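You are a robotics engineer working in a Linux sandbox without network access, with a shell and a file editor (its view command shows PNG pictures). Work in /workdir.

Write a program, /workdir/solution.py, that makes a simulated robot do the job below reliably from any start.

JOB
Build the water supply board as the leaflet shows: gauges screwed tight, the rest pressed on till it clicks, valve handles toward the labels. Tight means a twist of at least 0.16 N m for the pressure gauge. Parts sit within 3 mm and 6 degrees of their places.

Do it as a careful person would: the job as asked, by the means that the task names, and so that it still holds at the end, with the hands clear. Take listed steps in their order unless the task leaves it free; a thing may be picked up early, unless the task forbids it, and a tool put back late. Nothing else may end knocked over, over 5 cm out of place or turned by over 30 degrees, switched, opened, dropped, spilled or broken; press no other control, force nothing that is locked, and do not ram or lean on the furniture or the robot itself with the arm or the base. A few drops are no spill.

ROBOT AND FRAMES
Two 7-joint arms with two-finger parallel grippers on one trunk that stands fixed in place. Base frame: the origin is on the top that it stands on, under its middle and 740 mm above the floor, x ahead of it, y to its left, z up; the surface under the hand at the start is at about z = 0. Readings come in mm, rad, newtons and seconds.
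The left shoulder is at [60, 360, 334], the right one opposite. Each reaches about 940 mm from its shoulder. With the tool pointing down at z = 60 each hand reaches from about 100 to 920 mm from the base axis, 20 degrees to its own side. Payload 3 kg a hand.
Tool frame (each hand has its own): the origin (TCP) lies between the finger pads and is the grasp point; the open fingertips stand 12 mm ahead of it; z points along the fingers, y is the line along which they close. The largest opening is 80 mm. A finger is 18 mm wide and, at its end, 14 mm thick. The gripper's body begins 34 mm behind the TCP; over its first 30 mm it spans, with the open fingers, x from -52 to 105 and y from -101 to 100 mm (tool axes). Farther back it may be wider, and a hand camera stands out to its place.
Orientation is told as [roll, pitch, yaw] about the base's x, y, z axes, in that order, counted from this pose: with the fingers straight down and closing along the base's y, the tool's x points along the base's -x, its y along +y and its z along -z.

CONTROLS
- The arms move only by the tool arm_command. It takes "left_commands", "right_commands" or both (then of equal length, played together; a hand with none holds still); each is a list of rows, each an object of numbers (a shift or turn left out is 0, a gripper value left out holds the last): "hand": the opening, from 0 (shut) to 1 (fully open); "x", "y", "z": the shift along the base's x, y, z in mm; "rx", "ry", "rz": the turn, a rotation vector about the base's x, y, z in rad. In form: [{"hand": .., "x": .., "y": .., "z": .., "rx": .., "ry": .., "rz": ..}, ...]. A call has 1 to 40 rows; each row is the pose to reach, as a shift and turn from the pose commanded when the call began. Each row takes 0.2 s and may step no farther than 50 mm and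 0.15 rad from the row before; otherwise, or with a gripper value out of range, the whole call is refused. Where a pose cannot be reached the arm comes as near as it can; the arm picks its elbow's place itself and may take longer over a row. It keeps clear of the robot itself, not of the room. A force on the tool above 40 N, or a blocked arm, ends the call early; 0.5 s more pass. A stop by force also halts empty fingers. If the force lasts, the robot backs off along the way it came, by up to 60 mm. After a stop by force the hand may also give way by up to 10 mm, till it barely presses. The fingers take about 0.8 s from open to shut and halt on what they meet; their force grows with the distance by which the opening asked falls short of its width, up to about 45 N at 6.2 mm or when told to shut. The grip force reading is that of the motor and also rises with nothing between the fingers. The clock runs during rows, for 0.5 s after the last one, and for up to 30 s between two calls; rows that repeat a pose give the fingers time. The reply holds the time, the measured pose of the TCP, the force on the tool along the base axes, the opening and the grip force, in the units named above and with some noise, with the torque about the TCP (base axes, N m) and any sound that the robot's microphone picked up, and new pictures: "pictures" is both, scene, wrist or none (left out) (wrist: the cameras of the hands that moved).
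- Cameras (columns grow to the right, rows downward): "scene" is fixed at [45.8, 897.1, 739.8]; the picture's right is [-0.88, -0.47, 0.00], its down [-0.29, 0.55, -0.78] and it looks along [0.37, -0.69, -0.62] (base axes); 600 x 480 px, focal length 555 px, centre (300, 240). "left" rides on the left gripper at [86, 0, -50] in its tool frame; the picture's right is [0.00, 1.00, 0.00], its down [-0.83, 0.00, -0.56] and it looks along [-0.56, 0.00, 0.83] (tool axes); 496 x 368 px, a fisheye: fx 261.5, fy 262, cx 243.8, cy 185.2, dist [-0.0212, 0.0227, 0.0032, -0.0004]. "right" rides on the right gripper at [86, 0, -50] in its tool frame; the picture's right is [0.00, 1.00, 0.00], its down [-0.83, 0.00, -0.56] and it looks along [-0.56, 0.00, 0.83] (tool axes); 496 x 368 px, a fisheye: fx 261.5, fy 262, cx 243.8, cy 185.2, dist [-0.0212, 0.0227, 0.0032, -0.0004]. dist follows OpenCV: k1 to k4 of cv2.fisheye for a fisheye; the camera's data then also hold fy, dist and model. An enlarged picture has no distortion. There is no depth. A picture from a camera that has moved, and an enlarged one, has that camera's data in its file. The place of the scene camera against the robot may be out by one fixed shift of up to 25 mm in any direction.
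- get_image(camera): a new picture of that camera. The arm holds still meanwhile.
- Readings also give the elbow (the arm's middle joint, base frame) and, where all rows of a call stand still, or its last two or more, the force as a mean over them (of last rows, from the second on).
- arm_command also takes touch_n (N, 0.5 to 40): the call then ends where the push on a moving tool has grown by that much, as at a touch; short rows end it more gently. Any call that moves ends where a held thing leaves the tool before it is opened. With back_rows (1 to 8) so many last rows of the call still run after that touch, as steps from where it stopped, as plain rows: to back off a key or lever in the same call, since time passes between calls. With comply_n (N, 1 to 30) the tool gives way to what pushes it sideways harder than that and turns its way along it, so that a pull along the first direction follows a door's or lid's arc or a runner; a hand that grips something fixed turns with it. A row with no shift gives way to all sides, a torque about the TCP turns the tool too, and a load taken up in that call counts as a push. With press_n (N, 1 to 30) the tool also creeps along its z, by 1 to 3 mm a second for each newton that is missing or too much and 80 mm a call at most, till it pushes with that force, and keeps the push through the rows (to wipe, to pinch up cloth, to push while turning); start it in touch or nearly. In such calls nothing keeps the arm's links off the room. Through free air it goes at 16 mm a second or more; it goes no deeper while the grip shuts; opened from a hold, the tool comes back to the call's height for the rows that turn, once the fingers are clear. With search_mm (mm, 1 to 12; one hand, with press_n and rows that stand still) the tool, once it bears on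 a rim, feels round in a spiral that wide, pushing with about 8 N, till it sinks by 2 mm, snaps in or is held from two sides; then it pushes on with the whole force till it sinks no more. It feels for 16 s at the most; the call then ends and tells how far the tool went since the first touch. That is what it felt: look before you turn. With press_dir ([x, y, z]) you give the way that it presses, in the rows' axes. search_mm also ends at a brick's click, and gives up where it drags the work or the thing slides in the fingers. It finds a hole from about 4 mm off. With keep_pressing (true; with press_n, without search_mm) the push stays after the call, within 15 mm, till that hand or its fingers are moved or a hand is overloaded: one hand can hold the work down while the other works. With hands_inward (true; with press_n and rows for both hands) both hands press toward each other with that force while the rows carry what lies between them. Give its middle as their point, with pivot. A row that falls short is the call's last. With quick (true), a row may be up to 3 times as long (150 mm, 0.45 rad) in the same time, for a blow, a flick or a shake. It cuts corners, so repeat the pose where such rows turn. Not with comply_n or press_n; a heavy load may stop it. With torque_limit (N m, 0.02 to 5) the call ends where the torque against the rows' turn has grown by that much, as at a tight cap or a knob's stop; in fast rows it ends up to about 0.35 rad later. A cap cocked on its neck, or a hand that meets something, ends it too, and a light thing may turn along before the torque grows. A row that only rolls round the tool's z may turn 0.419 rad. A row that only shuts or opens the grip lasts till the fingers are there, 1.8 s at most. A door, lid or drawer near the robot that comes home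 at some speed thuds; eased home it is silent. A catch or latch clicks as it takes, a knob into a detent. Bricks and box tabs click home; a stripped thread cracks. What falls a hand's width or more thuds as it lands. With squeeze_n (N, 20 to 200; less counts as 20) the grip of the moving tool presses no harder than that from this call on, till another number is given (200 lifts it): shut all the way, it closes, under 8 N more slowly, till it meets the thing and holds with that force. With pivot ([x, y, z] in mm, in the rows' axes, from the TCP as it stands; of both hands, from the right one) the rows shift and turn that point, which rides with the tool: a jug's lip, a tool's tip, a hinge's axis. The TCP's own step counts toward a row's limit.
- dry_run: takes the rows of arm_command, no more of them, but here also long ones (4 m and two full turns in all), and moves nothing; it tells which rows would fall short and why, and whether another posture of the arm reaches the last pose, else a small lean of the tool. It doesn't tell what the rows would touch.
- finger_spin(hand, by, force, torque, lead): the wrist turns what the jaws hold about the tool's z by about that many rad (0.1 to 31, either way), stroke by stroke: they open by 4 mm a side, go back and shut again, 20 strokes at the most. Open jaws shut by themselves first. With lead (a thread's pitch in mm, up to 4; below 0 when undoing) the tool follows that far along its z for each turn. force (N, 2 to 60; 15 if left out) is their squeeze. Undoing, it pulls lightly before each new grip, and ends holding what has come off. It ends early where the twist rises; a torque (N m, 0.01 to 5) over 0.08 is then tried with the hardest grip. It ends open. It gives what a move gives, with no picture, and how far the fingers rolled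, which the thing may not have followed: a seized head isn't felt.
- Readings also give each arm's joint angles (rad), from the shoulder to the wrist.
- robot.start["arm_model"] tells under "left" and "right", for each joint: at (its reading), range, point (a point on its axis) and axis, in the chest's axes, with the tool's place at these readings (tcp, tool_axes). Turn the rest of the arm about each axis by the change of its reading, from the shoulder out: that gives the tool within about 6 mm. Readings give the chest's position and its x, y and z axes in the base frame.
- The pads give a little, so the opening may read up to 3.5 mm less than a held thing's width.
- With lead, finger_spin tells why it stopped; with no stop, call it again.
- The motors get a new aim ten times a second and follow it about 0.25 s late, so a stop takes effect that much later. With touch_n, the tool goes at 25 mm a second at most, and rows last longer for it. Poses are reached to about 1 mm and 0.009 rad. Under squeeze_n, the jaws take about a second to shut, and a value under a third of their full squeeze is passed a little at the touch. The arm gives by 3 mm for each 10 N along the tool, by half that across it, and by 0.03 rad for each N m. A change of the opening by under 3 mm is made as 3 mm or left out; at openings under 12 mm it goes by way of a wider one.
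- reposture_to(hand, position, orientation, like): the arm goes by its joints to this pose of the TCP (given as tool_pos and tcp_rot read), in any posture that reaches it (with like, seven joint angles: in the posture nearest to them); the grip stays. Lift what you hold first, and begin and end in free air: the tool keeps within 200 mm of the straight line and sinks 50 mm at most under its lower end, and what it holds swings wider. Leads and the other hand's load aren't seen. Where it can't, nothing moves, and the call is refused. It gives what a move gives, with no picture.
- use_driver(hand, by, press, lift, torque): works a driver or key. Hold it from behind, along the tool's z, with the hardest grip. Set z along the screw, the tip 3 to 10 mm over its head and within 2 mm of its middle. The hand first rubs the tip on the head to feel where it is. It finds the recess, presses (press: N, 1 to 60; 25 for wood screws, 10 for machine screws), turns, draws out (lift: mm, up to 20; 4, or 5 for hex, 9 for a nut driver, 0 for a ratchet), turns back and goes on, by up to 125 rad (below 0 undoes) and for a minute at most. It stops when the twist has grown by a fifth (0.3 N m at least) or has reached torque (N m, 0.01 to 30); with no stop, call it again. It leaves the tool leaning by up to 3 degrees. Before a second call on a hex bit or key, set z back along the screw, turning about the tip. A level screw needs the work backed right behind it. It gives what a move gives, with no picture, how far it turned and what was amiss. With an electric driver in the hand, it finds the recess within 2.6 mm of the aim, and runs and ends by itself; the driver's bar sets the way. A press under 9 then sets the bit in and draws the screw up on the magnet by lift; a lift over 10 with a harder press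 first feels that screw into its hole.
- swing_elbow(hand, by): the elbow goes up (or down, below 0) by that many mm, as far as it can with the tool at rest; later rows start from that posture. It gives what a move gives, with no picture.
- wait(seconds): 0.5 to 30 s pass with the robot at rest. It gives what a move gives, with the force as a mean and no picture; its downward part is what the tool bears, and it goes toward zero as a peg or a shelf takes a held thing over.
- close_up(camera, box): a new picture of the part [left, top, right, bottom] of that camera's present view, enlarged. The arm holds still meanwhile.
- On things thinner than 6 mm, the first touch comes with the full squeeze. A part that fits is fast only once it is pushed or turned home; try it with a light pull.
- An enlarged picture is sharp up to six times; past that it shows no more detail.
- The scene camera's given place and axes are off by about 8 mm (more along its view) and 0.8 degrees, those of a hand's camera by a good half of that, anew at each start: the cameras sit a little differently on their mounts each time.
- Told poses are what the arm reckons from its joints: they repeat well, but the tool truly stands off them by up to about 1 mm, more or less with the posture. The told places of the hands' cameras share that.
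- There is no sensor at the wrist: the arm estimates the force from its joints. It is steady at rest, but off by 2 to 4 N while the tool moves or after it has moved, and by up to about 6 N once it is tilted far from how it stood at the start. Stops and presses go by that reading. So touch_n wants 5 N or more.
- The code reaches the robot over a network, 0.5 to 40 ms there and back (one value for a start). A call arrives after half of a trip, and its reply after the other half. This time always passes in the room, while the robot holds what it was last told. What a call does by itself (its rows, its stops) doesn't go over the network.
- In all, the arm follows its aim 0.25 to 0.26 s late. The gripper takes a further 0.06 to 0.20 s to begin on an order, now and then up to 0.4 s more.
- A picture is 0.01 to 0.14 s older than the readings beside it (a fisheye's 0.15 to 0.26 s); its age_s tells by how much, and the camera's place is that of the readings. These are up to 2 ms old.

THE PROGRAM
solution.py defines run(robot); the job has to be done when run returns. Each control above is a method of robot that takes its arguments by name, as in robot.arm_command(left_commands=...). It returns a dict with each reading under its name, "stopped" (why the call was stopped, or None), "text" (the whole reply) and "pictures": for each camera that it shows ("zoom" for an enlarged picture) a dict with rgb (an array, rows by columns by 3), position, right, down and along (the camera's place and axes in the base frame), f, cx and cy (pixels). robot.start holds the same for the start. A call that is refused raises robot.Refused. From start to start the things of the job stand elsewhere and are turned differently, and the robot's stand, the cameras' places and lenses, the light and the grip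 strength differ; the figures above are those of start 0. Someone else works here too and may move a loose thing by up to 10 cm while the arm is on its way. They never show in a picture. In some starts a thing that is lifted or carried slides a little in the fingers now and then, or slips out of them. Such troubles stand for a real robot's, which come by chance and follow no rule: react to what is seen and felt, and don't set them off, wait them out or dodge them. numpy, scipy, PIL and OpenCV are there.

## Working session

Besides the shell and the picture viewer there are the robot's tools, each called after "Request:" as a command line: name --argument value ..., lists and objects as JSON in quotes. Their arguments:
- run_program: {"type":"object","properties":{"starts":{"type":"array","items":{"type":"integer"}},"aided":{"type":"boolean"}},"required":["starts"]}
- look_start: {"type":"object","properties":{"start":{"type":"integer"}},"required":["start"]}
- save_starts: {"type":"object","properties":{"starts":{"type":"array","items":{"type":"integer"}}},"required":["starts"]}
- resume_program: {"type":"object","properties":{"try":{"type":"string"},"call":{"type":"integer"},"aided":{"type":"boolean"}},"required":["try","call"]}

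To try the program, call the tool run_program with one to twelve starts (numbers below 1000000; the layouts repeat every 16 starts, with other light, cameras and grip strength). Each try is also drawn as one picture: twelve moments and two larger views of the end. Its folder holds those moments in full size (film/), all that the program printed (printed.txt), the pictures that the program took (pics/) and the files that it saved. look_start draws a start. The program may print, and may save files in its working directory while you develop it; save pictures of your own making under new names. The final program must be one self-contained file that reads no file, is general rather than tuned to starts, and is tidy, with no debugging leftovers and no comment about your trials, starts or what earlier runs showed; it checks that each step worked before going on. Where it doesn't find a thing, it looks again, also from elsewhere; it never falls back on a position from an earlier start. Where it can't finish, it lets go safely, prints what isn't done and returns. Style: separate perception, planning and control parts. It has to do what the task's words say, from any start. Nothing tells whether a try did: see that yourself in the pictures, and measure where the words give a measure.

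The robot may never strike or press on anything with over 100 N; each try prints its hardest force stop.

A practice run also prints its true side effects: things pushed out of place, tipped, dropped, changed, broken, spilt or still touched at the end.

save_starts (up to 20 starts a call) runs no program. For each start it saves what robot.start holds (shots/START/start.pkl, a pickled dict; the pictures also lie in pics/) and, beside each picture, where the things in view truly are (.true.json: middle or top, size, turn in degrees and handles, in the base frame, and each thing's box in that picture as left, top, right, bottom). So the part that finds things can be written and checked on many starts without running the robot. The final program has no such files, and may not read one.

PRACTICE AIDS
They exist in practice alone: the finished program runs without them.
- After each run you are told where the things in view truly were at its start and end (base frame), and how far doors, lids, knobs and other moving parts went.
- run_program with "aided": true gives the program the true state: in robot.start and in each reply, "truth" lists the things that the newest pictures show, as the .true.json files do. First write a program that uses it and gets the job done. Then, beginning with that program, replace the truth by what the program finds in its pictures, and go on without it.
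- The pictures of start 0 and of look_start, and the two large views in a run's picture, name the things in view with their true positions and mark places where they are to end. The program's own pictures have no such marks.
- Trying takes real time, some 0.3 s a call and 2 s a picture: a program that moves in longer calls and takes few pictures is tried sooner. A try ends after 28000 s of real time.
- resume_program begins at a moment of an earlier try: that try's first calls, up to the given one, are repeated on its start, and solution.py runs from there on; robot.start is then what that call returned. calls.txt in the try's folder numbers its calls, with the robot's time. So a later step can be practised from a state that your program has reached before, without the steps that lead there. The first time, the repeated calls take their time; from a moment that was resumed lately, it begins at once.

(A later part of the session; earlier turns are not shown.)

```bash
cd /workdir; cat src/35_perception.py
```

```text
# ======================================================================================================
# Perception: finding the board and the parts
# ======================================================================================================

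WOOD = np.array([0.19, 0.0, -0.26])
BARE_WOOD = np.stack(np.meshgrid(np.linspace(-30, -5, 12), np.linspace(-160, 160, 60), [BOARD_TOP]), -1)[:, :, 0]


def match(body, turns, plan, evidence, palette, heights=(0.0,)):
    """Tries a body in each orientation all over the plan.

    evidence holds, for each view, its eye and a picture on the plan that speaks for (above zero) or against
    each colour of the palette. heights are those tried for the body's lowest point.
    Returns (score, pose) for each orientation, best first; the score is an area.
    """
    corners = body.corners()
    middle = (corners.min(0) + corners.max(0)) / 2
    count = int(1.35 * np.linalg.norm(corners - middle, axis=1).max() / plan.step) + 2
    padded = [cv2.copyMakeBorder(e, *[count] * 4, cv2.BORDER_CONSTANT) for _, e in evidence]
    lookups, found = {}, []
    for orientation in turns:
        rest = round((carry(orientation, middle)[2] - carry(orientation, corners)[:, 2].min()) / 2) * 2
        centred = orientation @ pose(-middle)
        placed = body.moved(pose(plan.centre) @ centred)
        maps = [cv2.matchTemplate(picture, plan.draw(placed, eye, palette, count).astype(np.float32), cv2.TM_CCORR)
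                for (eye, _), picture in zip(evidence, padded)]
        best = (-np.inf, None)
        for height in heights:
            z = rest + height
            if z not in lookups:
                places = plan.points * (1, 1, 0) + z * UP
                lookups[z] = places, [(plan.cell(places, eye) + plan.count).astype(np.float32) for eye, _ in evidence]
            places, cells = lookups[z]
            total = sum(cv2.remap(m, c, None, cv2.INTER_LINEAR) for m, c in zip(maps, cells))
            _, score, _, (column, row) = cv2.minMaxLoc(total)
            score *= plan.step ** 2 / len(maps) * (1 - 0.001 * height)
            if score > best[0]:
                best = (score, pose(places[row, column]) @ centred)
        found.append(best)
    return sorted(found, key=lambda entry: -entry[0])


def find_board(view):
    """The rough pose of the board from its wood and its coloured labels, or None."""
    plan = Plan((330, 0, BOARD_TOP), 420, 4)
    seen, palette = plan.colours(view), ('wood', 'red', 'blue')
    evidence = np.stack([seen['wood'] - 0.5, 6 * seen['red'], 6 * seen['blue'] + seen['paper']], -1)
    evidence = (evidence * view.shows(plan.points)[..., None]).astype(np.float32)
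    turns = [turn(UP, yaw) for yaw in np.arange(-60, 61, 2) * DEG]
    score, T = match(BOARD_BASE + BOARD_LABELS, turns, plan, [(view.eye, evidence)], palette)[0]
    return shift(z=-T[2, 3]) @ T if score > 20000 else None


def calibrate(board, views):
    """Finds the board's pose and each camera's true pose and colour cast from views of the labels.

    The finger pads, which must be open in the views, tie each camera to its hand.

    Returns the pose and how well each view agrees with it.
    """
    cameras = list({id(view.calibration): view.calibration for view in views}.values())
    for camera in cameras:
        wood = [np.log(view.sample(carry(board, BARE_WOOD), 1.0) + 6.0).reshape(-1, 3)
                for view in views if view.calibration is camera]
        logs = np.concatenate(wood)
        camera.cast = np.median(logs - logs[:, 1:2], axis=0) - WOOD

    def placed(x):
        for camera, offset in zip(cameras, x[4:].reshape(-1, 6)):
            camera.offset = offset.copy()
        for view in views + bare:
            view.update()
        return board @ pose(x[:3]) @ turn(UP, x[3])

    def misfit(x):
        motion = placed(x) @ back
        return np.concatenate([e.misfit(motion) for e in labels] + [e.misfit(np.eye(4)) for e in pads])

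    bare = [view.uncovered() for view in views]
    spread = np.array([20, 20, 0.3, 0.1] + [5, 5, 10, 0.01, 0.01, 0.01] * len(cameras))
    x = np.r_[np.zeros(4), np.concatenate([camera.offset for camera in cameras])]
    for span in (16, 13, 9, 6, 4, 3, 2, 1.5, 1.5):
        back = inverse(placed(x))
        found = [find_edges(BOARD_LABELS.moved(placed(x)), BOARD_BASE.moved(placed(x)), view, span, 4)
                 for view in views]
        labels = [e for e in found if e]
        if not labels:
            return board, [0.0]
        pads = [find_edges(OPEN_PADS.moved(view.tool), NOTHING, view, min(span, 3), 1.5) for view in bare if span < 5]
        pads = [e for e in pads if e]
        x = solve(misfit, *edge_weights(labels + pads, span), x, spread)
    board = placed(x)
    return board, [agreement(e, board @ back) if e else 0.0 for e in found]


PART_COLOURS = ('brass', 'bore', 'copper', 'red', 'blue', 'black', 'white', 'wood')
DOUBT = 0.4


class Patch:
    """What some views show of a square of the bench, less what the known things account for."""

    def __init__(self, centre, half, step, views, known):
        self.plan, self.eyes = Plan(centre, half, step), [view.eye for view in views]
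        self.evidence = []
        for view in views:
            open_to_view = view.shows(self.plan.points)
            if open_to_view.any():
                open_to_view[open_to_view] = ~view.hides(self.plan.points[open_to_view])
            self.evidence.append({colour: (likeness - np.float32(DOUBT)) * open_to_view
                                  for colour, likeness in self.plan.colours(view).items() if colour in PART_COLOURS})
        self.discount(known)

    def merge(self):
        """Lays the views together, as if all were seen from straight above."""
        stacks = {colour: np.array([evidence[colour] for evidence in self.evidence]) for colour in PART_COLOURS}
        self.evidence = [{colour: (stack.sum(0) / (stack != 0).sum(0).clip(1, None)).astype(np.float32)
                          for colour, stack in stacks.items()}]
        self.eyes = [self.plan.centre + 1e5 * UP]
        return self

    def masks(self, body):
        for eye, evidence in zip(self.eyes, self.evidence):
            yield cv2.dilate(self.plan.draw(body, eye, ('any',)), np.ones((3, 3), np.uint8)) > 0, evidence

    def discount(self, body):
        near = body.near(self.plan.centre, 1.5 * self.plan.count * self.plan.step + 40)
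        for mask, evidence in self.masks(Body(s for s in near.solids if s.colour != 'wood')):
            for picture in evidence.values():
                picture[mask] = 0

    def forget(self, body, colours):
        for mask, evidence in self.masks(body):
            for colour in colours:
                evidence[colour][mask] = -DOUBT

    def amount(self, colour):
        """The largest area of a colour that any view shows."""
        return max((evidence[colour] > 0).sum() for evidence in self.evidence) * self.plan.step ** 2

    def search(self, kind, turns):
        """The best score and pose for a kind of part in each of these orientations, best first."""
        pictures = [(eye, np.stack([evidence[c] * weight for c, weight in kind.colours.items()], -1))
                    for eye, evidence in zip(self.eyes, self.evidence)]
        return match(kind.body, turns, self.plan, pictures, tuple(kind.colours), (0, 5, 10, 16))

    def confirms(self, part):
        """Whether a part's colours show where they should: all but white, which may lie in the shade, a little;
        and one plainly. That must be a light one, unless the outline leaves no doubt."""
        palette = tuple(part.kind.colours)
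        counts, sums = np.full(len(palette), 1e-3), np.zeros(len(palette))
        for eye, evidence in zip(self.eyes, self.evidence):
            pictures = np.stack([evidence[colour] for colour in palette], -1)
            masks = self.plan.draw(part.body, eye, palette) * (pictures != 0)
            counts += masks.sum((0, 1))
            sums += (masks * (pictures + DOUBT)).sum((0, 1))
        shares = {colour: total / count for colour, total, count in zip(palette, sums, counts)
                  if count * self.plan.step ** 2 > 100 * len(self.eyes)}
        plain = [colour for colour, share in shares.items() if share > 0.5]
        return (any(colour in ('brass', 'white') or part.certainty > 0.48 for colour in plain)
                and all(share > 0.22 for colour, share in shares.items() if colour not in ('white', 'copper')))


def settle(part, known):
    """Sets a part down on the bench or the board under it; one that is round is turned to have its x on top."""
    corners = part.body.corners()
    gaps = corners[:, 2].copy()
    for solid in known.solids:
        if solid.colour == 'wood' and not solid.is_round:
            over = (np.abs(carry(inverse(solid.frame), corners)) < solid.half - 3)[:, :2].all(1)
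            gaps[over] = np.minimum(gaps, corners[:, 2] - solid.corners[:, 2].max())[over]
    if abs(gaps.min()) < 7:
        part.pose = shift(z=-gaps.min()) @ part.pose
    if part.kind.is_round:
        part.pose = part.pose @ turn(UP, heading(part.pose[2]))
    return part


def refine(part, views, known):
    """Finds how a part rests near where it is thought to be. Returns None if the views don't bear it out."""
    kind = part.kind
    patch = Patch(part.centre, 1.2 * kind.radius + 10, max(1.2, kind.radius / 60), views, known)
    near = known.near(part.centre, kind.radius + 30)
    ranked = patch.search(kind, [pose(axes=part.pose[:3, :3]) @ lean for lean in kind.leans] or kind.rests)
    if ranked[0][0] <= 0:
        return None
    fits = [fit_pose(kind.body, T, views, near, (6, 6, 3, 0.001, 0.001, 0.3))
            for score, T in ranked[:6] if score > 0.6 * ranked[0][0]]
    score, T = ranked[0]
    for _ in range(6):
        better = patch.search(kind, [pose(axes=T[:3, :3]) @ turn(axis, side * 6 / kind.radius)
                                     for axis in np.eye(3)[:2 if kind.is_round else 3] for side in (1, -1)])[0]
        if better[0] < 1.01 * score:
            break
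        score, T = better
    starts = [T, max(fits, key=lambda fit: fit[1])[0]]
    leaning = [fit_pose(kind.body, start, views, near, (6, 6, 4, 0.2, 0.2, 0.2)) for start in starts]
    doubt = 0.06 if kind in FITTINGS else 0.15
    part = Part(kind, *max(fits + [(T, agreed - doubt) for T, agreed in leaning], key=lambda fit: fit[1]))
    return settle(part, near) if part.certainty > kind.least_certainty and patch.confirms(part) else None


def clear_views(body, views, count=3):
    """The few views that together show a body best."""
    points = body.centres
    merits = np.array([(view.shows(points) & ~view.hides(points)) * unit(view.eye - points)[:, 2] ** 3
                       / view.grain(points.mean(0)) for view in views])
    sights = unit(np.array([view.eye for view in views]) - points.mean(0))
    need, chosen = np.ones(len(points)), []
    while len(chosen) < count and (merits @ need).max() > 0:
        best = np.argmax(merits @ need)
        need[merits[best] > 0] /= 3
        merits[sights @ sights[best] > np.cos(12 * DEG)] /= 10
        merits[best] = 0
        chosen.append(views[best])
    return chosen


def find_parts(patch, views, known, kinds):
    """The parts of these kinds that a patch shows."""
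    found = []
    for kind in kinds:
        last = np.inf
        for _ in range(6):
            if any(patch.amount(colour) < 50 for colour in kind.colours if colour in ROW_X):
                break
            score, T = patch.search(kind, kind.rests)[0]
            if score < kind.least_score or np.isclose(score, last):
                break
            rough, last = Part(kind, T), score
            best = clear_views(rough.body, views, 5 if kind in HEADERS.values() else 3)
            part = refine(rough, best, known) if best else None
            if part:
                known += part.body
                found.append(part)
            elif kind is not STOP:
                patch.forget(rough.body, set(kind.colours) - {'brass'})
                continue
            patch.discount((part or rough).body)
    return found


def find_pegboard(patch, views, known):
    """The pose of the pegboard, from its wood, or None."""
    seen = patch.evidence[0]
    evidence = (np.maximum(seen['wood'], seen['brass'] / 2) * (known.distance(patch.plan.points) > 3))[..., None]
    turns = [turn(UP, yaw) for yaw in np.arange(-90, 90, 4) * DEG]
    score, T = match(PEGBOARD_PLATE, turns, patch.plan, [(patch.eyes[0], evidence)], ('wood',))[0]
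    if score < 8000:
        return None
    return fit_pose(PEGBOARD_PLATE, shift(z=-T[2, 3]) @ T, clear_views(PEGBOARD.moved(T), views, 5), known,
                    (10, 10, 0.01, 1e-4, 1e-4, 0.1), (10, 6, 4, 3))[0]


def shows_spin(part, views, others):
    """Whether the views can tell how a part is turned about its axis: a valve must show them its handle."""
    if part.kind not in VALVES.values():
        return not part.kind.is_round
    colours = np.concatenate([outline_points(part.body, others, view, 1.5)[2] for view in views])
    return np.isin(colours, list(ROW_X)).sum() > 8


def likely_holds(part, tool):
    """Batches of poses that a part may have in the fingers: as thought; square to the pads and swung; or rolled."""
    yield [part.pose]
    axis, closing, tcp = part.pose[:3, 2], tool[:3, 1], pose(tool[:3, 3])
    along = (axis @ closing) * closing
    square = unit(along if abs(axis @ closing) > 0.8 else axis - along)
    T = tcp @ turn(unit(np.cross(axis, square)), angle_between(axis, square)) @ inverse(tcp) @ part.pose
    yield [tcp @ turn(closing, swing * DEG) @ inverse(tcp) @ T for swing in (0, 20, -20, 40, -40)]
    if part.kind in VALVES.values():
        yield [T @ turn(UP, roll * DEG) for roll in range(30, 360, 30)]


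SURE_HOLD = 0.42


def fit_held(part, tool, views, others):
    """The pose of a held part, which lies centred between the pads, and how well the views agree."""
    def fit(start, swing=0.2, spans=(12, 8, 5, 3, 2, 1.2)):
        axes = np.roll(axes_from(tool[:3, 1], start[:3, 2] + 0.01 * tool[:3, 2]), -1, axis=1)
        spin = 0.2 if shows_spin(Part(part.kind, start), views, others) else 0.001
        return fit_pose(part.kind.body, start, views, others, (4, 1.5, 5, 0.002, swing, spin), spans, axes)

    best = fit(part.pose, 0.002, (7, 5, 3, 2, 1.2))
    for starts in likely_holds(part, tool):
        other = max(map(fit, starts), key=lambda found: found[1])
        best = other if other[1] > best[1] + 0.05 else best
        if best[1] > SURE_HOLD:
            break
    return best


def find_seat(bench, place, view, held=NOTHING):
    """The pose of a place as one view shows it: by the header that it is on, or else by the board's labels."""
    header = bench.fitted.get(HEADER_PLACES[place.row]) if place.kind in FITTINGS else None
    if header:
        marks, others = header.body.near(bench.seat(place)[:3, 3], 15), bench.things([header])
    else:
        marks = BOARD_LABELS.moved(bench.board)
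        others = sum((part.body for part in bench.fitted.values()), BOARD_BASE.moved(bench.board))
    error, score = fit_pose(marks, np.eye(4), [view], others + held, (1.5, 1.5, 0.01, 1e-4, 1e-4, 0.003), (3, 2, 1.2))
    return (error if score > 0.25 else np.eye(4)) @ bench.seat(place)


def find_seated(kind, seat, view, others):
    """The pose of a part on its seat, where it may stand high or turned; None if the view doesn't show it."""
    spread = (0.4, 0.4, 5, 1e-4, 1e-4, 1e-4 if kind.is_round else 0.2)
    best = (None, 0.22)
    for spin, height in itertools.product((0, 16, -16) if kind in VALVES.values() else (0,), (0, 10)):
        start = shift(z=height) @ seat @ turn(UP, spin * DEG)
        T, score = fit_pose(kind.body, start, [view], others, spread, (8, 5, 3, 2, 1.2))
        if score > best[1] + 0.02:
            best = (T, score)
    return best[0]


class Tile:
    """A square of the bench and the enlarged pictures taken of it."""

    def __init__(self, centre, half, furniture):
        self.centre, self.half, self.views = centre, half, []
        points = Plan(centre, half - 10, (half - 10) / 2.999).points.reshape(-1, 3)
        self.points = points[furniture.distance(points) > 12]
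        self.times_seen = np.zeros(len(self.points))

    def holds(self, point, border=0):
        return np.abs(point - self.centre)[:2].max() < self.half + border

    def unseen(self):
        return self.points[self.times_seen < 2]

    def is_seen(self):
        return len(self.unseen()) <= 2

    def gains_by(self, view):
        """Whether an enlargement of this view would add much."""
        sight, points = view.eye - self.centre, self.unseen()
        if self.is_seen() or unit(sight)[2] < np.sin(52 * DEG) or not view.shows(self.centre, 70):
            return False
        return (all(angle_between(sight, other.eye - self.centre) > 22 * DEG for other in self.views)
                and np.mean(view.shows(points) & ~view.hides(points)) > 0.8)

    def add(self, view):
        self.views.append(view)
        self.times_seen += view.shows(self.points) & ~view.hides(self.points)

    def parts(self, views, known, kinds):
        """The parts of these kinds that lie in the square. The views, which may be others', serve to pose them."""
        patch = Patch(self.centre, self.half + 45, 2.5, self.views[:4], known)
        return [part for part in find_parts(patch, views, known, kinds)
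                if self.holds(part.centre, 10) and TRUNK.distance(part.centre) > 0]
```

```bash
cd /workdir; sed -n 1,330p src/40_planning.py
```

```text
# ======================================================================================================
# Planning
# ======================================================================================================

class Bench:
    """What is known of the workplace."""

    def __init__(self, board):
        self.board = board
        self.pegboard = NOTHING
        self.loose = []
        self.fitted = {}

    def seat(self, place):
        return self.board @ shift(ROW_X[place.row], 0, CLIP_FLOOR) @ place.seat

    def missing(self, kind):
        """How many parts of a kind are still needed and not yet found."""
        needed = sum(place.kind is kind and place not in self.fitted for place in PLACES)
        return max(0, needed - sum(part.kind is kind for part in self.loose))

    def furniture(self):
        return (LEAFLET + NEXT_BENCH).moved(self.board)

    def things(self, but=()):
        """All that lies on the bench."""
        parts = [part for part in [*self.fitted.values(), *self.loose] if part not in but]
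        return sum((part.body for part in parts), (BOARD_BASE + BOARD_LABELS).moved(self.board) + self.pegboard)

    def obstacles(self, but=()):
        return self.things(but) + self.furniture() + BENCH_TOP.moved(self.board)

    def to_edge(self, points):
        """How far each point is inside the bench's edge."""
        flat = carry(inverse(self.board), points)[..., :2]
        return np.minimum(flat - BENCH_LOW, BENCH_HIGH - flat).min(-1)

    def hazard(self, points):
        """How likely a part that falls from each point is to tumble off the bench, from 0 to about 1."""
        return np.exp(-self.to_edge(points).clip(-30) / (points[..., 2].clip(30) ** 1.5 / 11))

    def finished(self):
        """The parts as they will stand on the finished board."""
        return sum((place.kind.body.moved(self.seat(place)) for place in PLACES), NOTHING)

    def grid(self, pitch, border):
        """Points spread over the bench top."""
        xs, ys = (np.linspace(low + border, high - border, int(round((high - low - 2 * border) / pitch)) + 1)
                  for low, high in zip(BENCH_LOW, BENCH_HIGH))
        return carry(self.board, np.array([(x, y, 0) for y in ys for x in xs]))


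JOINT_WEIGHT = np.array([1.2, 1.2, 0.8, 0.8, 0.5, 0.5, 0.3])
HOME = np.array([0.0, -0.45, 0.0, 2.2, 0.0, 1.35, 0.0])
PARKED = np.array([0.45, -0.3, -1.3, 1.9, 0.0, 1.44, 0.0])
ROOM_LOW, ROOM_HIGH = np.array([-330, -880, 0]), np.array([950, 880, 1150])
MARGIN = 12


def joint_distance(a, b):
    return np.linalg.norm((a - b) * JOINT_WEIGHT, axis=-1)


def binding(joints):
    """How near a posture is to those that the robot shuns: the forearm on its side, with the wrist straight or the
    elbow folded."""
    straight, folded = ramp(np.abs(joints[..., 5]), 0.7, 0.4), ramp(joints[..., 3], 2.7, 2.86)
    return ramp(np.abs(np.sin(joints[..., 4])), 0.65, 0.85) * np.maximum(straight, folded)


def strain(joints):
    """How awkward a posture is: joints near their ends, or the elbow and the forearm twisted."""
    twisted = 0.25 * joints[..., 2] ** 2 + 0.1 * joints[..., 4] ** 2
    return (0.15 / (to_end(joints) + 0.02)).sum(-1) + twisted + binding(joints)


@dataclass
class Way:
    """Poses for the tool to go straight through, and the posture in which the arm starts on them."""
    poses: list
    posture: np.ndarray
    cost: float


class Space:
    """The room of one arm while the other rests. In transit all of the arm stays above the floor height."""

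    def __init__(self, hand, bench, obstacles, other_joints=PARKED, floor=68):
        self.hand, self.bench, self.floor = hand, bench, floor
        solids = (obstacles + MAST + FEET[OTHER[hand]]).solids
        self.tall = Body(s for s in solids if s.corners[:, 2].max() > floor)
        self.low = Body(s for s in solids if floor / 2 < s.corners[:, 2].max() <= floor)
        self.other = ball_centres(OTHER[hand], other_joints)
        self.load, self.middle = np.zeros((0, 3)), None

    def beside(self, other_joints):
        space = copy.copy(self)
        space.other = ball_centres(OTHER[self.hand], other_joints)
        return space

    def carrying(self, kind, grasp):
        space = copy.copy(self)
        space.load, space.middle = (carry(inverse(grasp.local), points) for points in (kind.samples, kind.middle))
        return space

    def room(self, joints, in_transit=True):
        """For each posture, the least distance from the arm to anything; at work, the hand doesn't count."""
        centres = np.concatenate([ball_centres(self.hand, joints), carry(tool_pose(self.hand, joints), self.load)], 1)
        radii, links = np.r_[BALL_RADII, [10] * len(self.load)], np.r_[BALL_LINKS, [8] * len(self.load)]
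        chosen = links < (9 if in_transit else 8)
        centres, radii, links = centres[:, chosen], radii[chosen], links[chosen]
        gaps = np.minimum((centres - ROOM_LOW).min(-1), (ROOM_HIGH - centres).min(-1))
        floor = self.floor - MARGIN if in_transit else self.floor / 2 - MARGIN
        gaps[:, links > 2] = np.minimum(gaps, centres[..., 2] - floor)[:, links > 2]
        for mine, body in ((links > 0, self.tall), (links > 4, FEET[self.hand]),
                           (links == 8, COLUMNS) if in_transit else (links > 2, self.low)):
            gaps[:, mine] = np.minimum(gaps[:, mine], body.distance(centres[:, mine], 120))
        for mine, theirs, their_radii in ((links >= 7, centres[:, links <= 3], radii[links <= 3]),
                                          (links > 2, self.other[None], BALL_RADII)):
            apart = np.linalg.norm(centres[:, mine, None] - theirs[:, None], axis=-1) - their_radii
            gaps[:, mine] = np.minimum(gaps[:, mine], apart.min(-1))
        return (gaps - radii).min(1)

    def load_at(self, joints):
        return carry(tool_pose(self.hand, joints), self.middle)

    def lowered(self, joints, ends, along, chance):
        """The postures, changed to hold the load low between the ends, and more or less toward the bench's middle."""
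        start, goal = self.load_at(ends)
        targets = start + along * (goal - start)
        targets += chance.uniform(0, 0.6, along.shape) ** 2 * (self.bench.board[:3, 3] - targets)
        targets += chance.normal(0, 50, targets.shape)
        targets[:, 2] = self.floor + 25 + chance.exponential(60, len(targets))
        for _ in range(5):
            at = self.load_at(joints)
            slope = np.stack([self.load_at(joints + 0.01 * step) - at for step in np.eye(7)], -1) / 0.01
            joints = joints + np.einsum('nij,nj->ni', np.linalg.pinv(slope), targets - at).clip(-0.3, 0.3)
        return joints

    def step_costs(self, nodes):
        """The cost of the step between each two postures: its length, and what a slip on the way would risk."""
        costs = joint_distance(nodes[:, None], nodes) + 0.2
        if self.middle is not None:
            line = self.load_at(np.linspace(nodes[:, None], nodes, 7))
            hazards = self.bench.hazard((line[1:] + line[:-1]) / 2)
            lengths = np.linalg.norm(np.diff(line, axis=0), axis=-1) + 10 * costs
            costs += (hazards * lengths).sum(0) / 15
        return costs

    def reach(self, poses, near, from_transit=True):
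        """The best way for the tool to go straight through the poses, or None."""
        options = postures(self.hand, poses[0])
        if len(options):
            options = options[self.room(options, from_transit) > (MARGIN if from_transit else MARGIN / 2)]
        if not len(options):
            return None
        latest, cost = options, strain(options)
        for T in poses[1:]:
            further = postures(self.hand, T, 144)
            if not len(further):
                return None
            steps = joint_distance(latest[:, None], further)
            latest = further[steps.argmin(1)]
            blocked = (steps.min(1) > 0.8) | (self.room(latest, in_transit=False) < MARGIN / 2)
            cost = cost + strain(latest) / len(poses) + 100 * blocked
        cost = np.where(cost < 10, cost + joint_distance(options, near), np.inf)
        return Way(poses, options[cost.argmin()], cost.min()) if cost.min() < np.inf else None

    def route(self, start, goal, chance, direct=True):
        """Postures to pass through, the goal last, or None."""
        ends = np.array([start, goal])
        tight = self.room(ends) - 2

        def free(a, b):
            steps = np.linspace(a, b, int(joint_distance(a, b) / 0.03) + 3)
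            margin = (tight + 40 * joint_distance(steps[:, None], ends)).min(1).clip(None, MARGIN)
            return (self.room(steps) > margin).all()

        if direct and self.middle is None and free(start, goal):
            return [goal]
        for scatter in (0.15, 0.3, 0.45, 0.6):
            along, homeward = chance.uniform(-0.3, 1.3, (250, 1)).clip(0, 1), chance.uniform(0, 1, (250, 1))
            vias = start + along * (goal - start)
            vias += homeward * (HOME - vias) * (0.5, 1, 1, 1, 1, 1, 0) + chance.normal(0, scatter, vias.shape)
            if self.middle is not None:
                low = np.arange(250) % 5 > 0
                vias[low] = self.lowered(vias[low], ends, along[low], chance)
            vias = vias.clip(JOINT_LOW + 0.15, JOINT_HIGH - 0.15)
            vias = vias[(self.room(vias) > 2 * MARGIN) & (binding(vias) < 0.7)]
            nodes = np.concatenate([ends, vias[:45 if self.middle is None else 80]])
            costs = self.step_costs(nodes)
            costs[0, 1] *= direct
            way = shortest_way(nodes, costs, free)
            if way:
                return way
        return None


def shortest_way(nodes, costs, free):
    """The nodes that lead most cheaply from the first to the second, in steps that are free; or None."""
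    checked = set()
    for _ in range(200):
        before = dijkstra(costs, indices=0, return_predecessors=True)[1]
        if before[1] < 0:
            break
        way = [1]
        while way[0]:
            way.insert(0, before[way[0]])
        for a, b in zip(way, way[1:]):
            if (a, b) not in checked and not free(nodes[a], nodes[b]):
                costs[a, b] = costs[b, a] = 0
                break
            checked.add((a, b))
        else:
            return list(nodes[way[1:]])
    return None


def plan_look(space, near, points, distance, blockers, earlier=(), azimuths=range(0, 360, 30), elevations=(56, 72)):
    """A posture from which the hand's camera sees the points, from another side than the earlier eyes did."""
    target, options = points.mean(0), []
    for azimuth, elevation in itertools.product(azimuths, elevations):
        level = carry(turn(UP, azimuth * DEG), EX)
        outward = level * np.cos(elevation * DEG) + UP * np.sin(elevation * DEG)
        eye = target + distance * outward
        if eye[0] < 70:
            continue
        apart = min([angle_between(outward, other - target) for other in earlier], default=np.pi)
        fault = 12 * blockers.blocks(eye, points).mean() + 8 * ramp(apart, 55 * DEG, 10 * DEG)
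        for roll in (0, 50, -50):
            camera = pose(eye, axes_from(-outward, np.cross(level, UP))) @ turn(UP, roll * DEG)
            options.append((fault + abs(roll) / 100, camera @ inverse(CAMERA_MOUNT)))
    best = (np.inf, None)
    for fault, T in sorted(options, key=lambda option: option[0]):
        way = space.reach([T], near) if fault + 1 < best[0] else None
        if way and fault + way.cost < best[0]:
            best = (fault + way.cost, way.posture)
    return best[1]


@dataclass(eq=False)
class Grasp:
    """The tool's pose in a part's frame, the point that the fingers shut on and the width that they find there.

    The fingers come down turned by the skew, and as a rule turn the part straight as they shut.
    """
    local: np.ndarray
    point: tuple
    width: float
    upright: bool = False
    merit: float = 0.0
    spare: float = 12.0
    skew: float = 0.0

    @property
    def opening(self):
        return self.width + self.spare + 24 * abs(self.skew)

    def tool(self, part):
        T = part.pose @ self.local
        if not self.skew:
            return T
        pivot = carry(part.pose, self.point)
        return pose(pivot) @ turn(UP, self.skew) @ pose(-pivot) @ T


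@lru_cache(maxsize=None)
def hand_skin(opening):
    """Points on the fingers, and on the rest of the hand."""
    solids = hand_body(opening).solids
    return Body(solids[:4]).skin(6), Body(solids[4:]).skin(14)


def clearance(poses, points, obstacles, reach):
    """For each pose, the least distance from the points to the obstacles; below zero it is only rough."""
    room = obstacles.distance(carry(poses, points[::11]), reach).min(1)
    room[room > 0] = obstacles.distance(carry(poses[room > 0], points), reach).min(1)
    return room


def hand_room(poses, opening, obstacles):
    """For each tool pose, the least distance to the obstacles from the fingers and from the rest of the hand."""
    rooms = [clearance(poses.reshape(-1, 4, 4), points, obstacles, 15) for points in hand_skin(round(opening))]
    return np.reshape(rooms, (2, *poses.shape[:-2]))


def upright_grasps(kind):
    """The grasps from above by which a part can be fitted.

    Those are best that show the camera a valve's handle. On a header the hand may lean, to give the arm room.
    """
    point, width = kind.upright
    yaws, leans = (range(-165, 181, 15), [0]) if kind in FITTINGS else ((0, 180), (0, 20, -20))
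    return [Grasp(pose(point) @ turn(EY, lean * DEG) @ turn(UP, (yaw + 180) * DEG) @ FINGERS_DOWN, point, width, True,
                  10.0 - abs(lean) / 7 - (0 if kind.is_round else abs(yaw) / 90)) for yaw in yaws for lean in leans]


@lru_cache(maxsize=64)
def side_grasps(kind, up):
    """All other grasps that come down steeply enough on a part, in whose frame the vertical is up.

    For a header those are far the best by which it can be set upright.
    """
    angles = np.arange(0, 360, 7.5) * DEG
    rays = np.stack([np.cos(angles), np.sin(angles), 0 * angles], 1)
    across = [(np.cross(UP, ray), ray * np.sin(lean) + UP * np.cos(lean))
              for ray in rays[::2] for lean in angles[:25:2]]
    along = [(UP, ray) for ray in rays]
    grasps = []
    for holds, ways in ((kind.grips, across), (kind.pinches, along)):
        ways = [(closing, outward) for closing, outward in ways
                if outward @ up > np.cos(50 * DEG) and abs(closing @ up) < np.sin(33 * DEG)]
        for (point, width, merit), (closing, outward), flip, rise in itertools.product(
                holds, ways, (1, -1), (3.5, 7, 10)):
            local = pose(point + rise * outward, axes_from(-outward, flip * np.cross(outward, closing)))
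            merit -= 0.035 * rise ** 2 + 3 * angle_between(outward, up) + 4 * abs(closing @ up)
            merit -= 15 * (kind not in FITTINGS and outward[2] < np.cos(50 * DEG))
            grasps.append(Grasp(local, point, width, merit=merit))
    return grasps


def cramped_grasps(part, obstacles):
    """Grasps for a lying part in a tight spot, found by varying those that leave the most room for their lean."""
    chance, up = np.random.default_rng(0), unit(part.pose[2, :3] * (1, 1, 0))
    low, high = np.array([(-55 * DEG, 55 * DEG), (-28 * DEG, 28 * DEG), (3, 10), (-5, 5)]).T
    holds = [(hold, UP) for hold in part.kind.grips] + [(hold, np.cross(up, UP)) for hold in part.kind.pinches]
    for ((point, width, _), across), flip in itertools.product(holds, (1, -1)):
        level = pose(point, axes_from(-up, flip * across))
```

```bash
cd /workdir; sed -n 330,600p src/40_planning.py
```

```text
        level = pose(point, axes_from(-up, flip * across))
        trials = chance.uniform(low, high, (300, 4))
        for _ in range(6):
            grasps = [Grasp(level @ turn(EY, lean) @ shift(aside, 0, -rise), point, width, skew=skew,
                            merit=-4 * abs(skew) - 0.2 * rise) for lean, skew, rise, aside in trials]
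            fingers, rest = hand_room(np.array([grasp.tool(part) for grasp in grasps]), width + 15, obstacles)
            merits = np.minimum(np.minimum(fingers + 2, rest), 6) + [0.3 * grasp.merit for grasp in grasps]
            order = np.argsort(-merits)
            best = order[np.sort(np.unique(np.round(trials[order, 0] / (3 * DEG)), return_index=True)[1])][:10]
            if merits[best[0]] < -12:
                break
            scatter = chance.normal(0, 0.07, (len(best), 15, 4)) * (high - low)
            trials = np.r_[trials[best], (trials[best, None] + scatter).reshape(-1, 4).clip(low, high)]
        yield from (grasps[k] for k in best)


def candidate_grasps(part, obstacles):
    """Batches of grasps for a resting part, the plainest first."""
    plain = [grasp for grasp in upright_grasps(part.kind) if grasp.tool(part)[2, 2] < -np.cos(56 * DEG)]
    plain += side_grasps(part.kind, tuple(part.pose[2, :3].round(2)))
    yield plain
    if part.kind in FITTINGS and abs(part.pose[2, 2]) < 0.5:
        yield [replace(grasp, skew=skew) for grasp in plain for skew in (-18 * DEG, 18 * DEG)]
        yield list(cramped_grasps(part, obstacles))
        yield [replace(grasp, skew=skew) for grasp in plain for skew in (-35 * DEG, 35 * DEG)]


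def above(T, height=45):
    """The pose from which the tool comes down to another: as straight above it as the pads allow."""
    closing = T[:3, 1]
    return pose(height * unit(UP - closing[2] * closing)) @ T


def free_grasps(part, obstacles, grasps, is_wanted):
    """Those of the grasps that are wanted and for which the hand has room, best first."""
    body, found = part.body, []
    for opening in {round(grasp.opening) for grasp in grasps}:
        group = [grasp for grasp in grasps if round(grasp.opening) == opening]
        poses = np.array([grasp.tool(part) for grasp in group])
        rest = clearance(poses, hand_skin(0)[1], obstacles, 13)
        group, poses, rest = list(itertools.compress(group, rest > 2)), poses[rest > 2], rest[rest > 2]
        for spare in (12, 7) if group else ():
            points = hand_skin(round(replace(group[0], spare=spare).opening))[0]
            fingers = clearance(poses, points, obstacles, 4)
            merits = 1.2 * np.minimum(fingers, 3.3) + 0.4 * np.minimum(rest, 12) + 0.25 * spare
            found += [replace(group[k], merit=group[k].merit + merits[k], spare=spare)
                      for k in np.flatnonzero(fingers > 0.8)]
    for grasp in filter(is_wanted, sorted(found, key=lambda grasp: -grasp.merit)):
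        T = grasp.tool(part)
        descent = np.array([above(T, height) for height in (8, 16, 24, 33, 45)])
        if ((hand_room(T, grasp.opening + 6 - grasp.spare, body) > (1, 3)).all()
                and hand_room(descent, grasp.opening, body).min() > grasp.spare / 6
                and hand_room(descent, grasp.opening, obstacles).min() > 0.8):
            yield grasp


def taking_grasps(grasps, held, margin=2.0):
    """Those of the grasps by which the other hand can take over a part so held, best first.

    Fingers that close across the giver's are best: between them the two pairs of pads set the part straight.
    """
    if not grasps:
        return []
    poses = inverse(held.local) @ np.array([grasp.local for grasp in grasps])
    giver = hand_body(held.width) + Body(hand_body(held.width + 12).solids[:4])
    fingers, rest = np.min([hand_room(shift(z=-away) @ poses @ shift(z=-back), opening, giver)
                            for opening, back, away in ((grasps[0].width, 0, 0), (grasps[0].width, 0, -20),
                                                        (grasps[0].opening, 0, 0), (grasps[0].opening, 20, 0))], 0)
    merits = (np.minimum(fingers, 4) + 0.2 * np.minimum(rest, 15) - 5 * np.abs(poses[:, 1, 1])
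              + [grasp.merit for grasp in grasps])
    return [grasps[k] for k in np.argsort(-merits, kind='stable') if fingers[k] > margin and rest[k] > 3 * margin]


ENTRIES = np.array([height * UP for height in (15, 40, 65)]
                   + [carry(turn(UP, bearing * DEG), offset) for offset in ((90, 0, 40), (90, 0, 65), (170, 0, 45))
                      for bearing in range(0, 360, 45)])


def plan_way_down(space, T, opening, obstacles, near=HOME):
    """A clear way down to a tool pose, or None. It starts low and well inside the bench's edge, where the arm can
    swing with the space's load."""
    over = above(T)
    if not space.reach([over, T], near, from_transit=False):
        return None
    faults = space.bench.hazard(carry(over, space.middle) + ENTRIES) + np.linalg.norm(ENTRIES, axis=1) / 2000
    for offset in ENTRIES[np.argsort(faults)]:
        line = np.array([pose(share * offset) @ over for share in np.linspace(1, 0.15, 7)])
        room = np.r_[hand_room(line, opening, obstacles), [obstacles.distance(carry(line, space.load)).min(1)]]
        needed = 3 + np.linspace(1, 0, 7) * np.hypot(*offset[:2]) / 40
        way = (room > needed).all() and space.reach([line[0], over, T], near)
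        if way:
            return way
    return None


def plan_seatings(bench, space, grasp, place, near=HOME):
    """Ways to bring a held part down on its place."""
    obstacles = bench.obstacles([bench.fitted.get(place)]) + KEEP_OFF
    space = space.carrying(place.kind, grasp)
    for yaw in range(0, 360, 30) if place.kind.is_round else (0,):
        T = bench.seat(place) @ turn(UP, yaw * DEG) @ grasp.local
        has_room = hand_room(T, grasp.opening, obstacles).min() > 1.5
        way = has_room and plan_way_down(space, T, grasp.opening, obstacles, near)
        if way:
            yield way


def seating_grasps(bench, place):
    """For each hand, the upright grasps with which it reaches a place most at ease."""
    grasps, found = upright_grasps(place.kind), {}
    for hand in HANDS:
        space = Space(hand, bench, bench.obstacles())
        costs = np.array([min((way.cost for way in plan_seatings(bench, space, grasp, place)), default=np.inf)
                          for grasp in (grasps[:1] if place.kind.is_round else grasps)])
        found[hand] = list(itertools.compress(grasps, itertools.cycle(costs < costs.min() + 1.6)))
    return found


@dataclass
class Pick:
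    hand: str
    part: Part
    grasp: Grasp
    way: Way

    def resembles(self, other):
        move, rotation = difference(self.way.poses[-1], other.way.poses[-1])
        return self.hand == other.hand and np.linalg.norm(move) < 12 and np.linalg.norm(rotation) < 20 * DEG


def plan_picks(bench, part, obstacles, finals=None):
    """Ways to pick up a part, best first.

    With finals, the grasps by which each hand can fit it, only those that are one of them or lead to one.
    """
    def attitude(hand, grasp):
        return hand, grasp.point, grasp.upright, *grasp.tool(part)[:3, :2].round(3).flat

    def serves(hand, grasp):
        if attitude(hand, grasp) in out_of_reach:
            return False
        if finals is None:
            return True
        if grasp.upright:
            return any(np.allclose(grasp.local, final.local) for final in finals[hand])
        alike = (hand, *grasp.local[2].round(1), np.linalg.norm(grasp.local[:2, 3]).round(1))
        if alike not in passable:
            passable[alike] = part.kind in FITTINGS and bool(taking_grasps(finals[OTHER[hand]], grasp))
        return passable[alike]

    spaces = {hand: Space(hand, bench, obstacles) for hand in HANDS if from_arm(hand, part.centre) < 930}
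    obstacles, passable, out_of_reach = obstacles + KEEP_OFF, {}, set()
    nearby = obstacles.near(part.centre, 330)
    for grasps in candidate_grasps(part, nearby):
        useful = free_grasps(part, nearby, grasps, lambda grasp: any(serves(hand, grasp) for hand in spaces))
        for grasp in itertools.islice(useful, 150):
            ways = {hand: plan_way_down(spaces[hand].carrying(part.kind, grasp), grasp.tool(part), grasp.opening,
                                        obstacles) for hand in spaces if serves(hand, grasp)}
            out_of_reach.update(attitude(hand, grasp) for hand, way in ways.items() if not way)
            for hand in sorted(filter(ways.get, ways), key=lambda hand: ways[hand].cost):
                yield Pick(hand, part, grasp, ways[hand])


def from_arm(hand, points):
    return np.linalg.norm((points - arm_base(hand)[:3, 3])[..., :2], axis=-1)


def nearer_hand(point):
    return 'left' if point[1] > 0 else 'right'


@lru_cache(maxsize=256)
def gets_shut_in(bench, part):
    """Whether a loose fitting would be in the way of the finished board, or hard to reach beside it."""
    finished = bench.finished()
    gap = finished.distance(carry(part.pose, part.kind.samples), 200).min()
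    if part.kind not in FITTINGS or gap > 150:
        return False
    obstacles = bench.obstacles(bench.loose) + (finished + bench.furniture()).grown(6)
    return gap < 10 or not any(plan_picks(bench, part, obstacles))


@dataclass
class Meeting:
    giving: Way
    taking: Way
    grasp: Grasp


STAND_OFF = shift(z=-70)


def plan_meetings(bench, giver, kind, held, finals, near):
    """Ways for the hands to meet over the bench, so that the other takes a part upright; best first."""
    taker, obstacles = OTHER[giver], bench.obstacles()
    spots = bench.grid(90, 130)
    over_board = BOARD_BASE.moved(bench.board).distance(spots) < 40
    faults = np.abs(spots - (380, 0, 0)) @ (1 / 250, 1 / 300, 0) + 1.2 * over_board
    faults += 10 * ((bench.furniture() + TRUNK).distance(spots, 150) < 130)
    options, grasps = [], taking_grasps(finals, held) or taking_grasps(finals, held, 0.8)
    for (rank, grasp), k, yaw, tip, height in itertools.product(
            enumerate(grasps[:4]), np.argsort(faults)[:8], (0, 30, -30, 60, -60), (0, 25, -25), (120, 160, 240)):
        spot = spots[k] + height * UP
        fault = faults[k] + 0.6 * rank + abs(yaw) / 90 + abs(tip) / 60 + 10 * bench.hazard(spot)
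        options.append((fault, grasp, pose(spot) @ turn(UP, yaw * DEG) @ turn(EX, tip * DEG)))
    options.sort(key=lambda option: option[0])
    spaces = {hand: Space(hand, bench, obstacles) for hand in HANDS}
    spaces[giver] = spaces[giver].carrying(kind, held)
    for batch in range(0, len(options), 60):
        found = []
        for fault, grasp, spot in options[batch:batch + 60]:
            a, b = held.local[:3, 2], grasp.local[:3, 2]
            between = pose(grasp.local[:3, 3], axes_from(a + b + 0.01 * held.local[:3, 0], a - b))
            T = spot @ pose(axes=axes_from(-UP, -SIDE[giver] * EY)) @ inverse(between)
            giving = (hand_room(T @ grasp.local, grasp.opening, obstacles).min() > MARGIN
                      and spaces[giver].reach([T @ held.local, T @ held.local @ STAND_OFF], near))
            taking = giving and spaces[taker].beside(giving.posture).reach(
                [T @ grasp.local @ STAND_OFF, T @ grasp.local], HOME)
            if taking:
                found.append((fault + giving.cost + taking.cost, Meeting(giving, taking, grasp)))
        yield from (meeting for _, meeting in sorted(found, key=lambda entry: entry[0])[:3])


def resting_poses(kind, grasp):
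    """Poses over the origin in which to let go of a held part: standing or lying, whichever leaves the tool the
    more upright, and else leaning more and more toward how it hangs from the upright tool."""
    outward = -grasp.local[:3, 2]
    rests = [rest for rest in kind.rests if not 0.2 < abs(rest[2, 2]) < 0.9]
    if kind.is_round:
        rests = [rest @ turn(UP, heading(rest[2]) - heading(outward)) for rest in rests]
    rest = max(rests, key=lambda rest: rest[2, :3] @ outward)
    lean = carry(rest, outward)
    for share in (0, 0.2, 0.4, 1):
        attitude = turn(unit(np.cross(lean, UP)), share * angle_between(lean, UP)) @ rest
        T = attitude @ pose(-kind.middle)
        T = shift(z=-carry(T, kind.body.corners())[:, 2].min()) @ T
        if hand_room(T @ grasp.local, grasp.opening, BENCH_TOP)[1] > 4:
            yield T


def plan_put_downs(bench, space, kind, grasp, rest, start, finals):
    """Ways to lay a held part so on a free spot of the bench: those first from where it can go to its place."""
    spots, obstacles = bench.grid(45, 110), bench.obstacles() + KEEP_OFF
    around = bench.things() + bench.finished() + bench.furniture() + TRUNK
    room = around.distance(spots + 12 * UP, 110)
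    cramped = ramp((bench.furniture() + MAST).distance(spots + 12 * UP, 200), 170, 0)
    space = space.carrying(kind, grasp)
    pickers = [hand for hand in HANDS if finals[hand if rest[2, 2] > 0.7 else OTHER[hand]]] or HANDS
    farthest = np.maximum(from_arm(space.hand, spots), np.min([from_arm(hand, spots) for hand in pickers], 0))
    awkward = ramp(COLUMNS.distance(spots, 300), 260, 60) + 4 * ramp(farthest, 730, 900)
    hazard = bench.hazard(spots + 100 * UP)
    faults = np.linalg.norm(spots - start, axis=1) / 20 + 80 * (cramped + awkward) + 300 * hazard
    spare = []
    for gap, spot in itertools.product((15, 5), spots[np.argsort(faults - room)]):
        ways = []
        for yaw in range(0, 360, 30):
            T = pose(spot) @ turn(UP, yaw * DEG) @ rest
            tool, samples = T @ grasp.local, carry(T, kind.samples)
            if (around.distance(samples).min() > gap and bench.to_edge(samples).min() > 50
                    and hand_room(tool, grasp.opening, obstacles)[1] > 4):
                ways.append(plan_way_down(space, tool, grasp.opening, obstacles))
        for way in sorted(filter(None, ways), key=lambda way: way.cost)[:2]:
            laid = Part(kind, way.poses[-1] @ inverse(grasp.local))
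            if len(spare) > 11 or any(plan_picks(bench, laid, bench.obstacles() + bench.finished(), finals)):
                yield way
            else:
                spare.append(way)
    yield from spare
```

```bash
cd /workdir; cat src/50_control.py
```

```text
# ======================================================================================================
# Control
# ======================================================================================================

MOST_ROWS = 40


class Setback(Exception):
    """A step didn't go as planned. where is the spot that needs another look, if there is one."""

    def __init__(self, message, where=None):
        super().__init__(message)
        self.where = where


class Refusal(Setback):
    """The robot refused a call."""


class Rig:
    """The robot, its latest readings, and the number of clicks that it has heard."""

    def __init__(self, robot):
        self.robot, self.readings, self.clicks, self.arms = robot, dict(robot.start), 0, {}
        self.arms = {hand: Arm(self, hand) for hand in HANDS}

    def call(self, control, **arguments):
        try:
            reply = getattr(self.robot, control)(**arguments)
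        except self.robot.Refused as refusal:
            raise Refusal(f'{control} was refused: {refusal}') from refusal
        self.readings.update(reply)
        self.clicks += any(sound in str(reply.get('heard')) for sound in ('snap', 'click'))
        for arm in self.arms.values():
            arm.check_hold(str(reply.get('stopped')))
        return reply

    def body(self):
        return sum((arm_body(arm.hand, arm.joints) + hand_body(arm.opening).moved(arm.pose)
                    for arm in self.arms.values()), TRUNK)


class Arm:
    """One arm with its hand and camera, and the kind of part that it holds, by which grasp."""

    def __init__(self, rig, hand):
        self.rig, self.hand = rig, hand
        self.load, self.grasp = None, None
        self.trail, self.way = [], None
        self.calibration, self.chance = Calibration(), np.random.default_rng(0)
        self.lens = View(rig.call('get_image', camera=hand)['pictures'][hand], np.eye(4), self.calibration)

    def reading(self, name):
        return np.array(self.rig.readings[f'{self.hand}_{name}'], float)

    @property
    def pose(self):
        axes = Rotation.from_euler('xyz', self.reading('tcp_rot')).as_matrix()
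        return pose(self.reading('tool_pos'), axes) @ FINGERS_DOWN

    @property
    def joints(self):
        return self.reading('joint angles')

    @property
    def opening(self):
        return float(self.reading('grip_width'))

    @property
    def part(self):
        return Part(self.load, self.pose @ inverse(self.grasp.local))

    def picture(self, scenery=NOTHING):
        reply = self.rig.call('get_image', camera=self.hand)
        return View(reply['pictures'][self.hand], self.pose, self.calibration, self.rig.body() + scenery)

    def sight(self, scenery=NOTHING):
        """The camera as it now stands, without a new picture."""
        self.lens.tool, self.lens.cover = self.pose, self.rig.body() + scenery
        self.lens.update()
        return self.lens

    def close_up(self, centre, half, scenery=NOTHING):
        """A picture of all within half of a point, enlarged unless that fills the view."""
        middle = self.sight().project(centre).clip(20, self.lens.size - 20)
        radius = self.lens.focal[0] * np.arctan(half / np.linalg.norm(centre - self.lens.eye))
        if radius > 175:
            return self.picture(scenery)
        box = np.r_[(middle - radius).clip(0, None), np.minimum(middle + radius, self.lens.size)]
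        reply = self.rig.call('close_up', camera=self.hand, box=[int(round(edge)) for edge in box])
        return View(reply['pictures']['zoom'], self.pose, self.calibration, self.rig.body() + scenery)

    def check_hold(self, stopped):
        if self.load and (self.opening < 3 or f'({self.hand} hand): the held thing left' in stopped):
            lost, self.load = self.part, None
            raise Setback(f'the {lost.kind.name} slipped out of the {self.hand} hand', lost.centre)

    def command(self, rows, **options):
        return self.rig.call('arm_command', **{f'{self.hand}_commands': rows}, **options)

    def rows(self, path, step):
        """Rows that lead the tool straight through the poses, at most step apart."""
        start, rows = self.pose, []
        for a, b in zip([start, *path], path):
            move, rotation = difference(a, b)
            count = int(max(np.linalg.norm(move), 200 * np.linalg.norm(rotation)) / step) + 1
            for share in np.arange(1, count + 1) / count:
                T = pose(share * move + a[:3, 3]) @ turn(rotation, share) @ pose(axes=a[:3, :3])
                values = np.concatenate(difference(start, T)).tolist()
                rows.append(dict(zip(('x', 'y', 'z', 'rx', 'ry', 'rz'), values)))
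        return rows

    def can_follow(self, path):
        reply = self.rig.call('dry_run', **{f'{self.hand}_commands': self.rows(path, 30)})
        return not any('fall short' in key for key in reply)

    def short_of(self, T):
        return np.linalg.norm(T[:3, 3] - self.pose[:3, 3])

    def move(self, *path, step=20):
        """Goes straight through the poses in free air. A jolt as it lifts off something doesn't end that."""
        for _ in range(4):
            start, rows = self.pose, self.rows(path, step)
            stopped = self.command(rows + rows[-1:])['stopped']
            if stopped and rows[0]['z'] > 1 and self.short_of(start) < 4:
                continue
            if stopped and 'force' in stopped and rows[-1]['z'] < 1:
                raise Setback(f'the {self.hand} hand ran into something')
            if stopped or self.short_of(path[-1]) < 1.5:
                break
            path = path[-1:]
        if self.short_of(path[-1]) > 8:
            raise Setback(f'the {self.hand} hand was held up')

    def feel(self, T, force=8):
        """Goes slowly toward a pose, till it touches something. Returns how far it stopped short."""
        self.command(self.rows([T], max(2.5, self.short_of(T) / 36)), touch_n=force)
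        return self.short_of(T)

    def rise_to(self, height):
        self.move(shift(z=height - self.pose[2, 3]) @ self.pose)

    def leave(self):
        """Goes back up the way by which it came down."""
        if self.way:
            entry, over, _ = self.way.poses
            lifted = above(self.pose, max(0.0, over[2, 3] - self.pose[2, 3]))
            self.move(lifted, pose(entry[:3, 3], lifted[:3, :3]))
            self.way = None

    def travel(self, space, goal):
        """Goes by its joints to a posture. Returns whether it got there."""
        for attempt in range(4):
            route = space.route(self.joints, goal, self.chance, direct=attempt == 0)
            if route is None:
                return False
            for start, end in zip([self.joints, *route], route):
                self.trail.append(self.joints)
                if not self.swing(start, end):
                    break
            else:
                return True
        return False

    def step_back(self):
        """Retraces its last swing. Returns whether there was one."""
        return bool(self.trail) and self.swing(self.joints, self.trail.pop())

    def swing(self, start, end):
        """Goes from one posture to another in short steps. Returns whether it could keep to that line."""
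        line = np.linspace(start, end, int(np.abs(end - start).max() / 0.8) + 2)
        for last, posture in zip(line, line[1:]):
            if np.ptp(ball_centres(self.hand, np.array([self.joints, last])), axis=0).max() > 55:
                return False
            T = tool_pose(self.hand, posture)
            try:
                reply = self.rig.call('reposture_to', hand=self.hand, position=T[:3, 3].tolist(),
                                      orientation=roll_pitch_yaw(T @ FINGERS_DOWN).tolist(), like=posture.tolist())
            except Refusal:
                if not self.glide(tool_pose(self.hand, np.linspace(last, posture, 6)[1:])):
                    return False
            else:
                if reply['stopped'] and self.short_of(T) > 10:
                    raise Setback(f'the {self.hand} arm was stopped: {reply["stopped"]}')
        return True

    def glide(self, poses):
        """Leads the tool through the poses with the elbow left to the robot, if it can. Returns whether it did."""
        path = list(poses)
        if len(self.rows(path, 29)) >= MOST_ROWS or not self.can_follow(path):
            return False
        self.move(*path, step=29)
        return True

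    def open(self, opening):
        self.load = None
        if abs(opening - self.opening) > 1.5:
            self.command([{'hand': min(opening / 80, 1.0)}])

    def shut(self):
        """Shuts the fingers with their whole force."""
        self.command([{'hand': 0.0}] * 2)

    def take(self, part, grasp):
        """Feels its way to a part, and grips it."""
        T = grasp.tool(part)
        if self.feel(T) > 2.5:
            raise Setback(f'the {self.hand} hand touched something on its way to the {part.kind.name}', part.centre)
        self.shut()
        width = self.opening
        if not -3.5 < width - grasp.width < 3.5 + 24 * abs(grasp.skew):
            self.open(grasp.opening)
            raise Setback(f'the {self.hand} hand shut to {width:.0f} mm on the {part.kind.name}', part.centre)
        if width > grasp.width + 3.5:
            grasp = replace(grasp, local=inverse(part.pose) @ T, width=width, upright=False)
        self.load, self.grasp = part.kind, replace(grasp, skew=0.0, spare=12.0)

    def let_go(self):
        """Lowers what it holds till that bears on something, lets go and rises clear."""
        start = self.pose
        self.feel(shift(z=-start[2, 3]) @ start, 10)
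        self.open(self.grasp.opening)
        self.move(pose(start[:3, 3], self.pose[:3, :3]))

    def press(self, force, seconds, **options):
        """Presses straight down."""
        self.command([{'z': 0.0}] * int(seconds / 0.2), press_n=force, press_dir=[0, 0, -1], **options)

    def shove(self, depth):
        """Adds a short push to a press, for what takes more than a steady press may give."""
        self.command([{'z': -depth}, {'z': -depth}, {'z': 3.0}])

    def ease(self):
        """Takes the push off what the tool bears on."""
        for _ in range(3):
            push = self.reading('force')[2]
            if push < 6:
                return
            self.command([{'z': 0.3 * (push - 2)}])

    def screw(self, angle, torque):
        """Screws what stands between the fingers in, or out. Returns how far it turned, and whether it got tight."""
        self.load, turned = None, 0.0
        for _ in range(4):
            reply = self.rig.call('finger_spin', hand=self.hand, by=angle - turned, force=20, torque=torque,
                                  lead=np.copysign(GAUGE_PITCH, angle))
            turned += np.copysign(float(reply.get('fingers rolled', 0)), angle)
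            if reply['stopped'] or abs(turned) > abs(angle) - 0.2:
                break
        return turned, 'rose to the torque' in reply['text']

    def twist(self, angle, torque):
        """Turns slowly about the vertical, unless that takes more than the torque."""
        T = self.pose
        T[:3] = np.c_[turn(UP, angle)[:3, :3] @ T[:3, :3], T[:3, 3]]
        self.command(self.rows([T], 4), torque_limit=torque)
```

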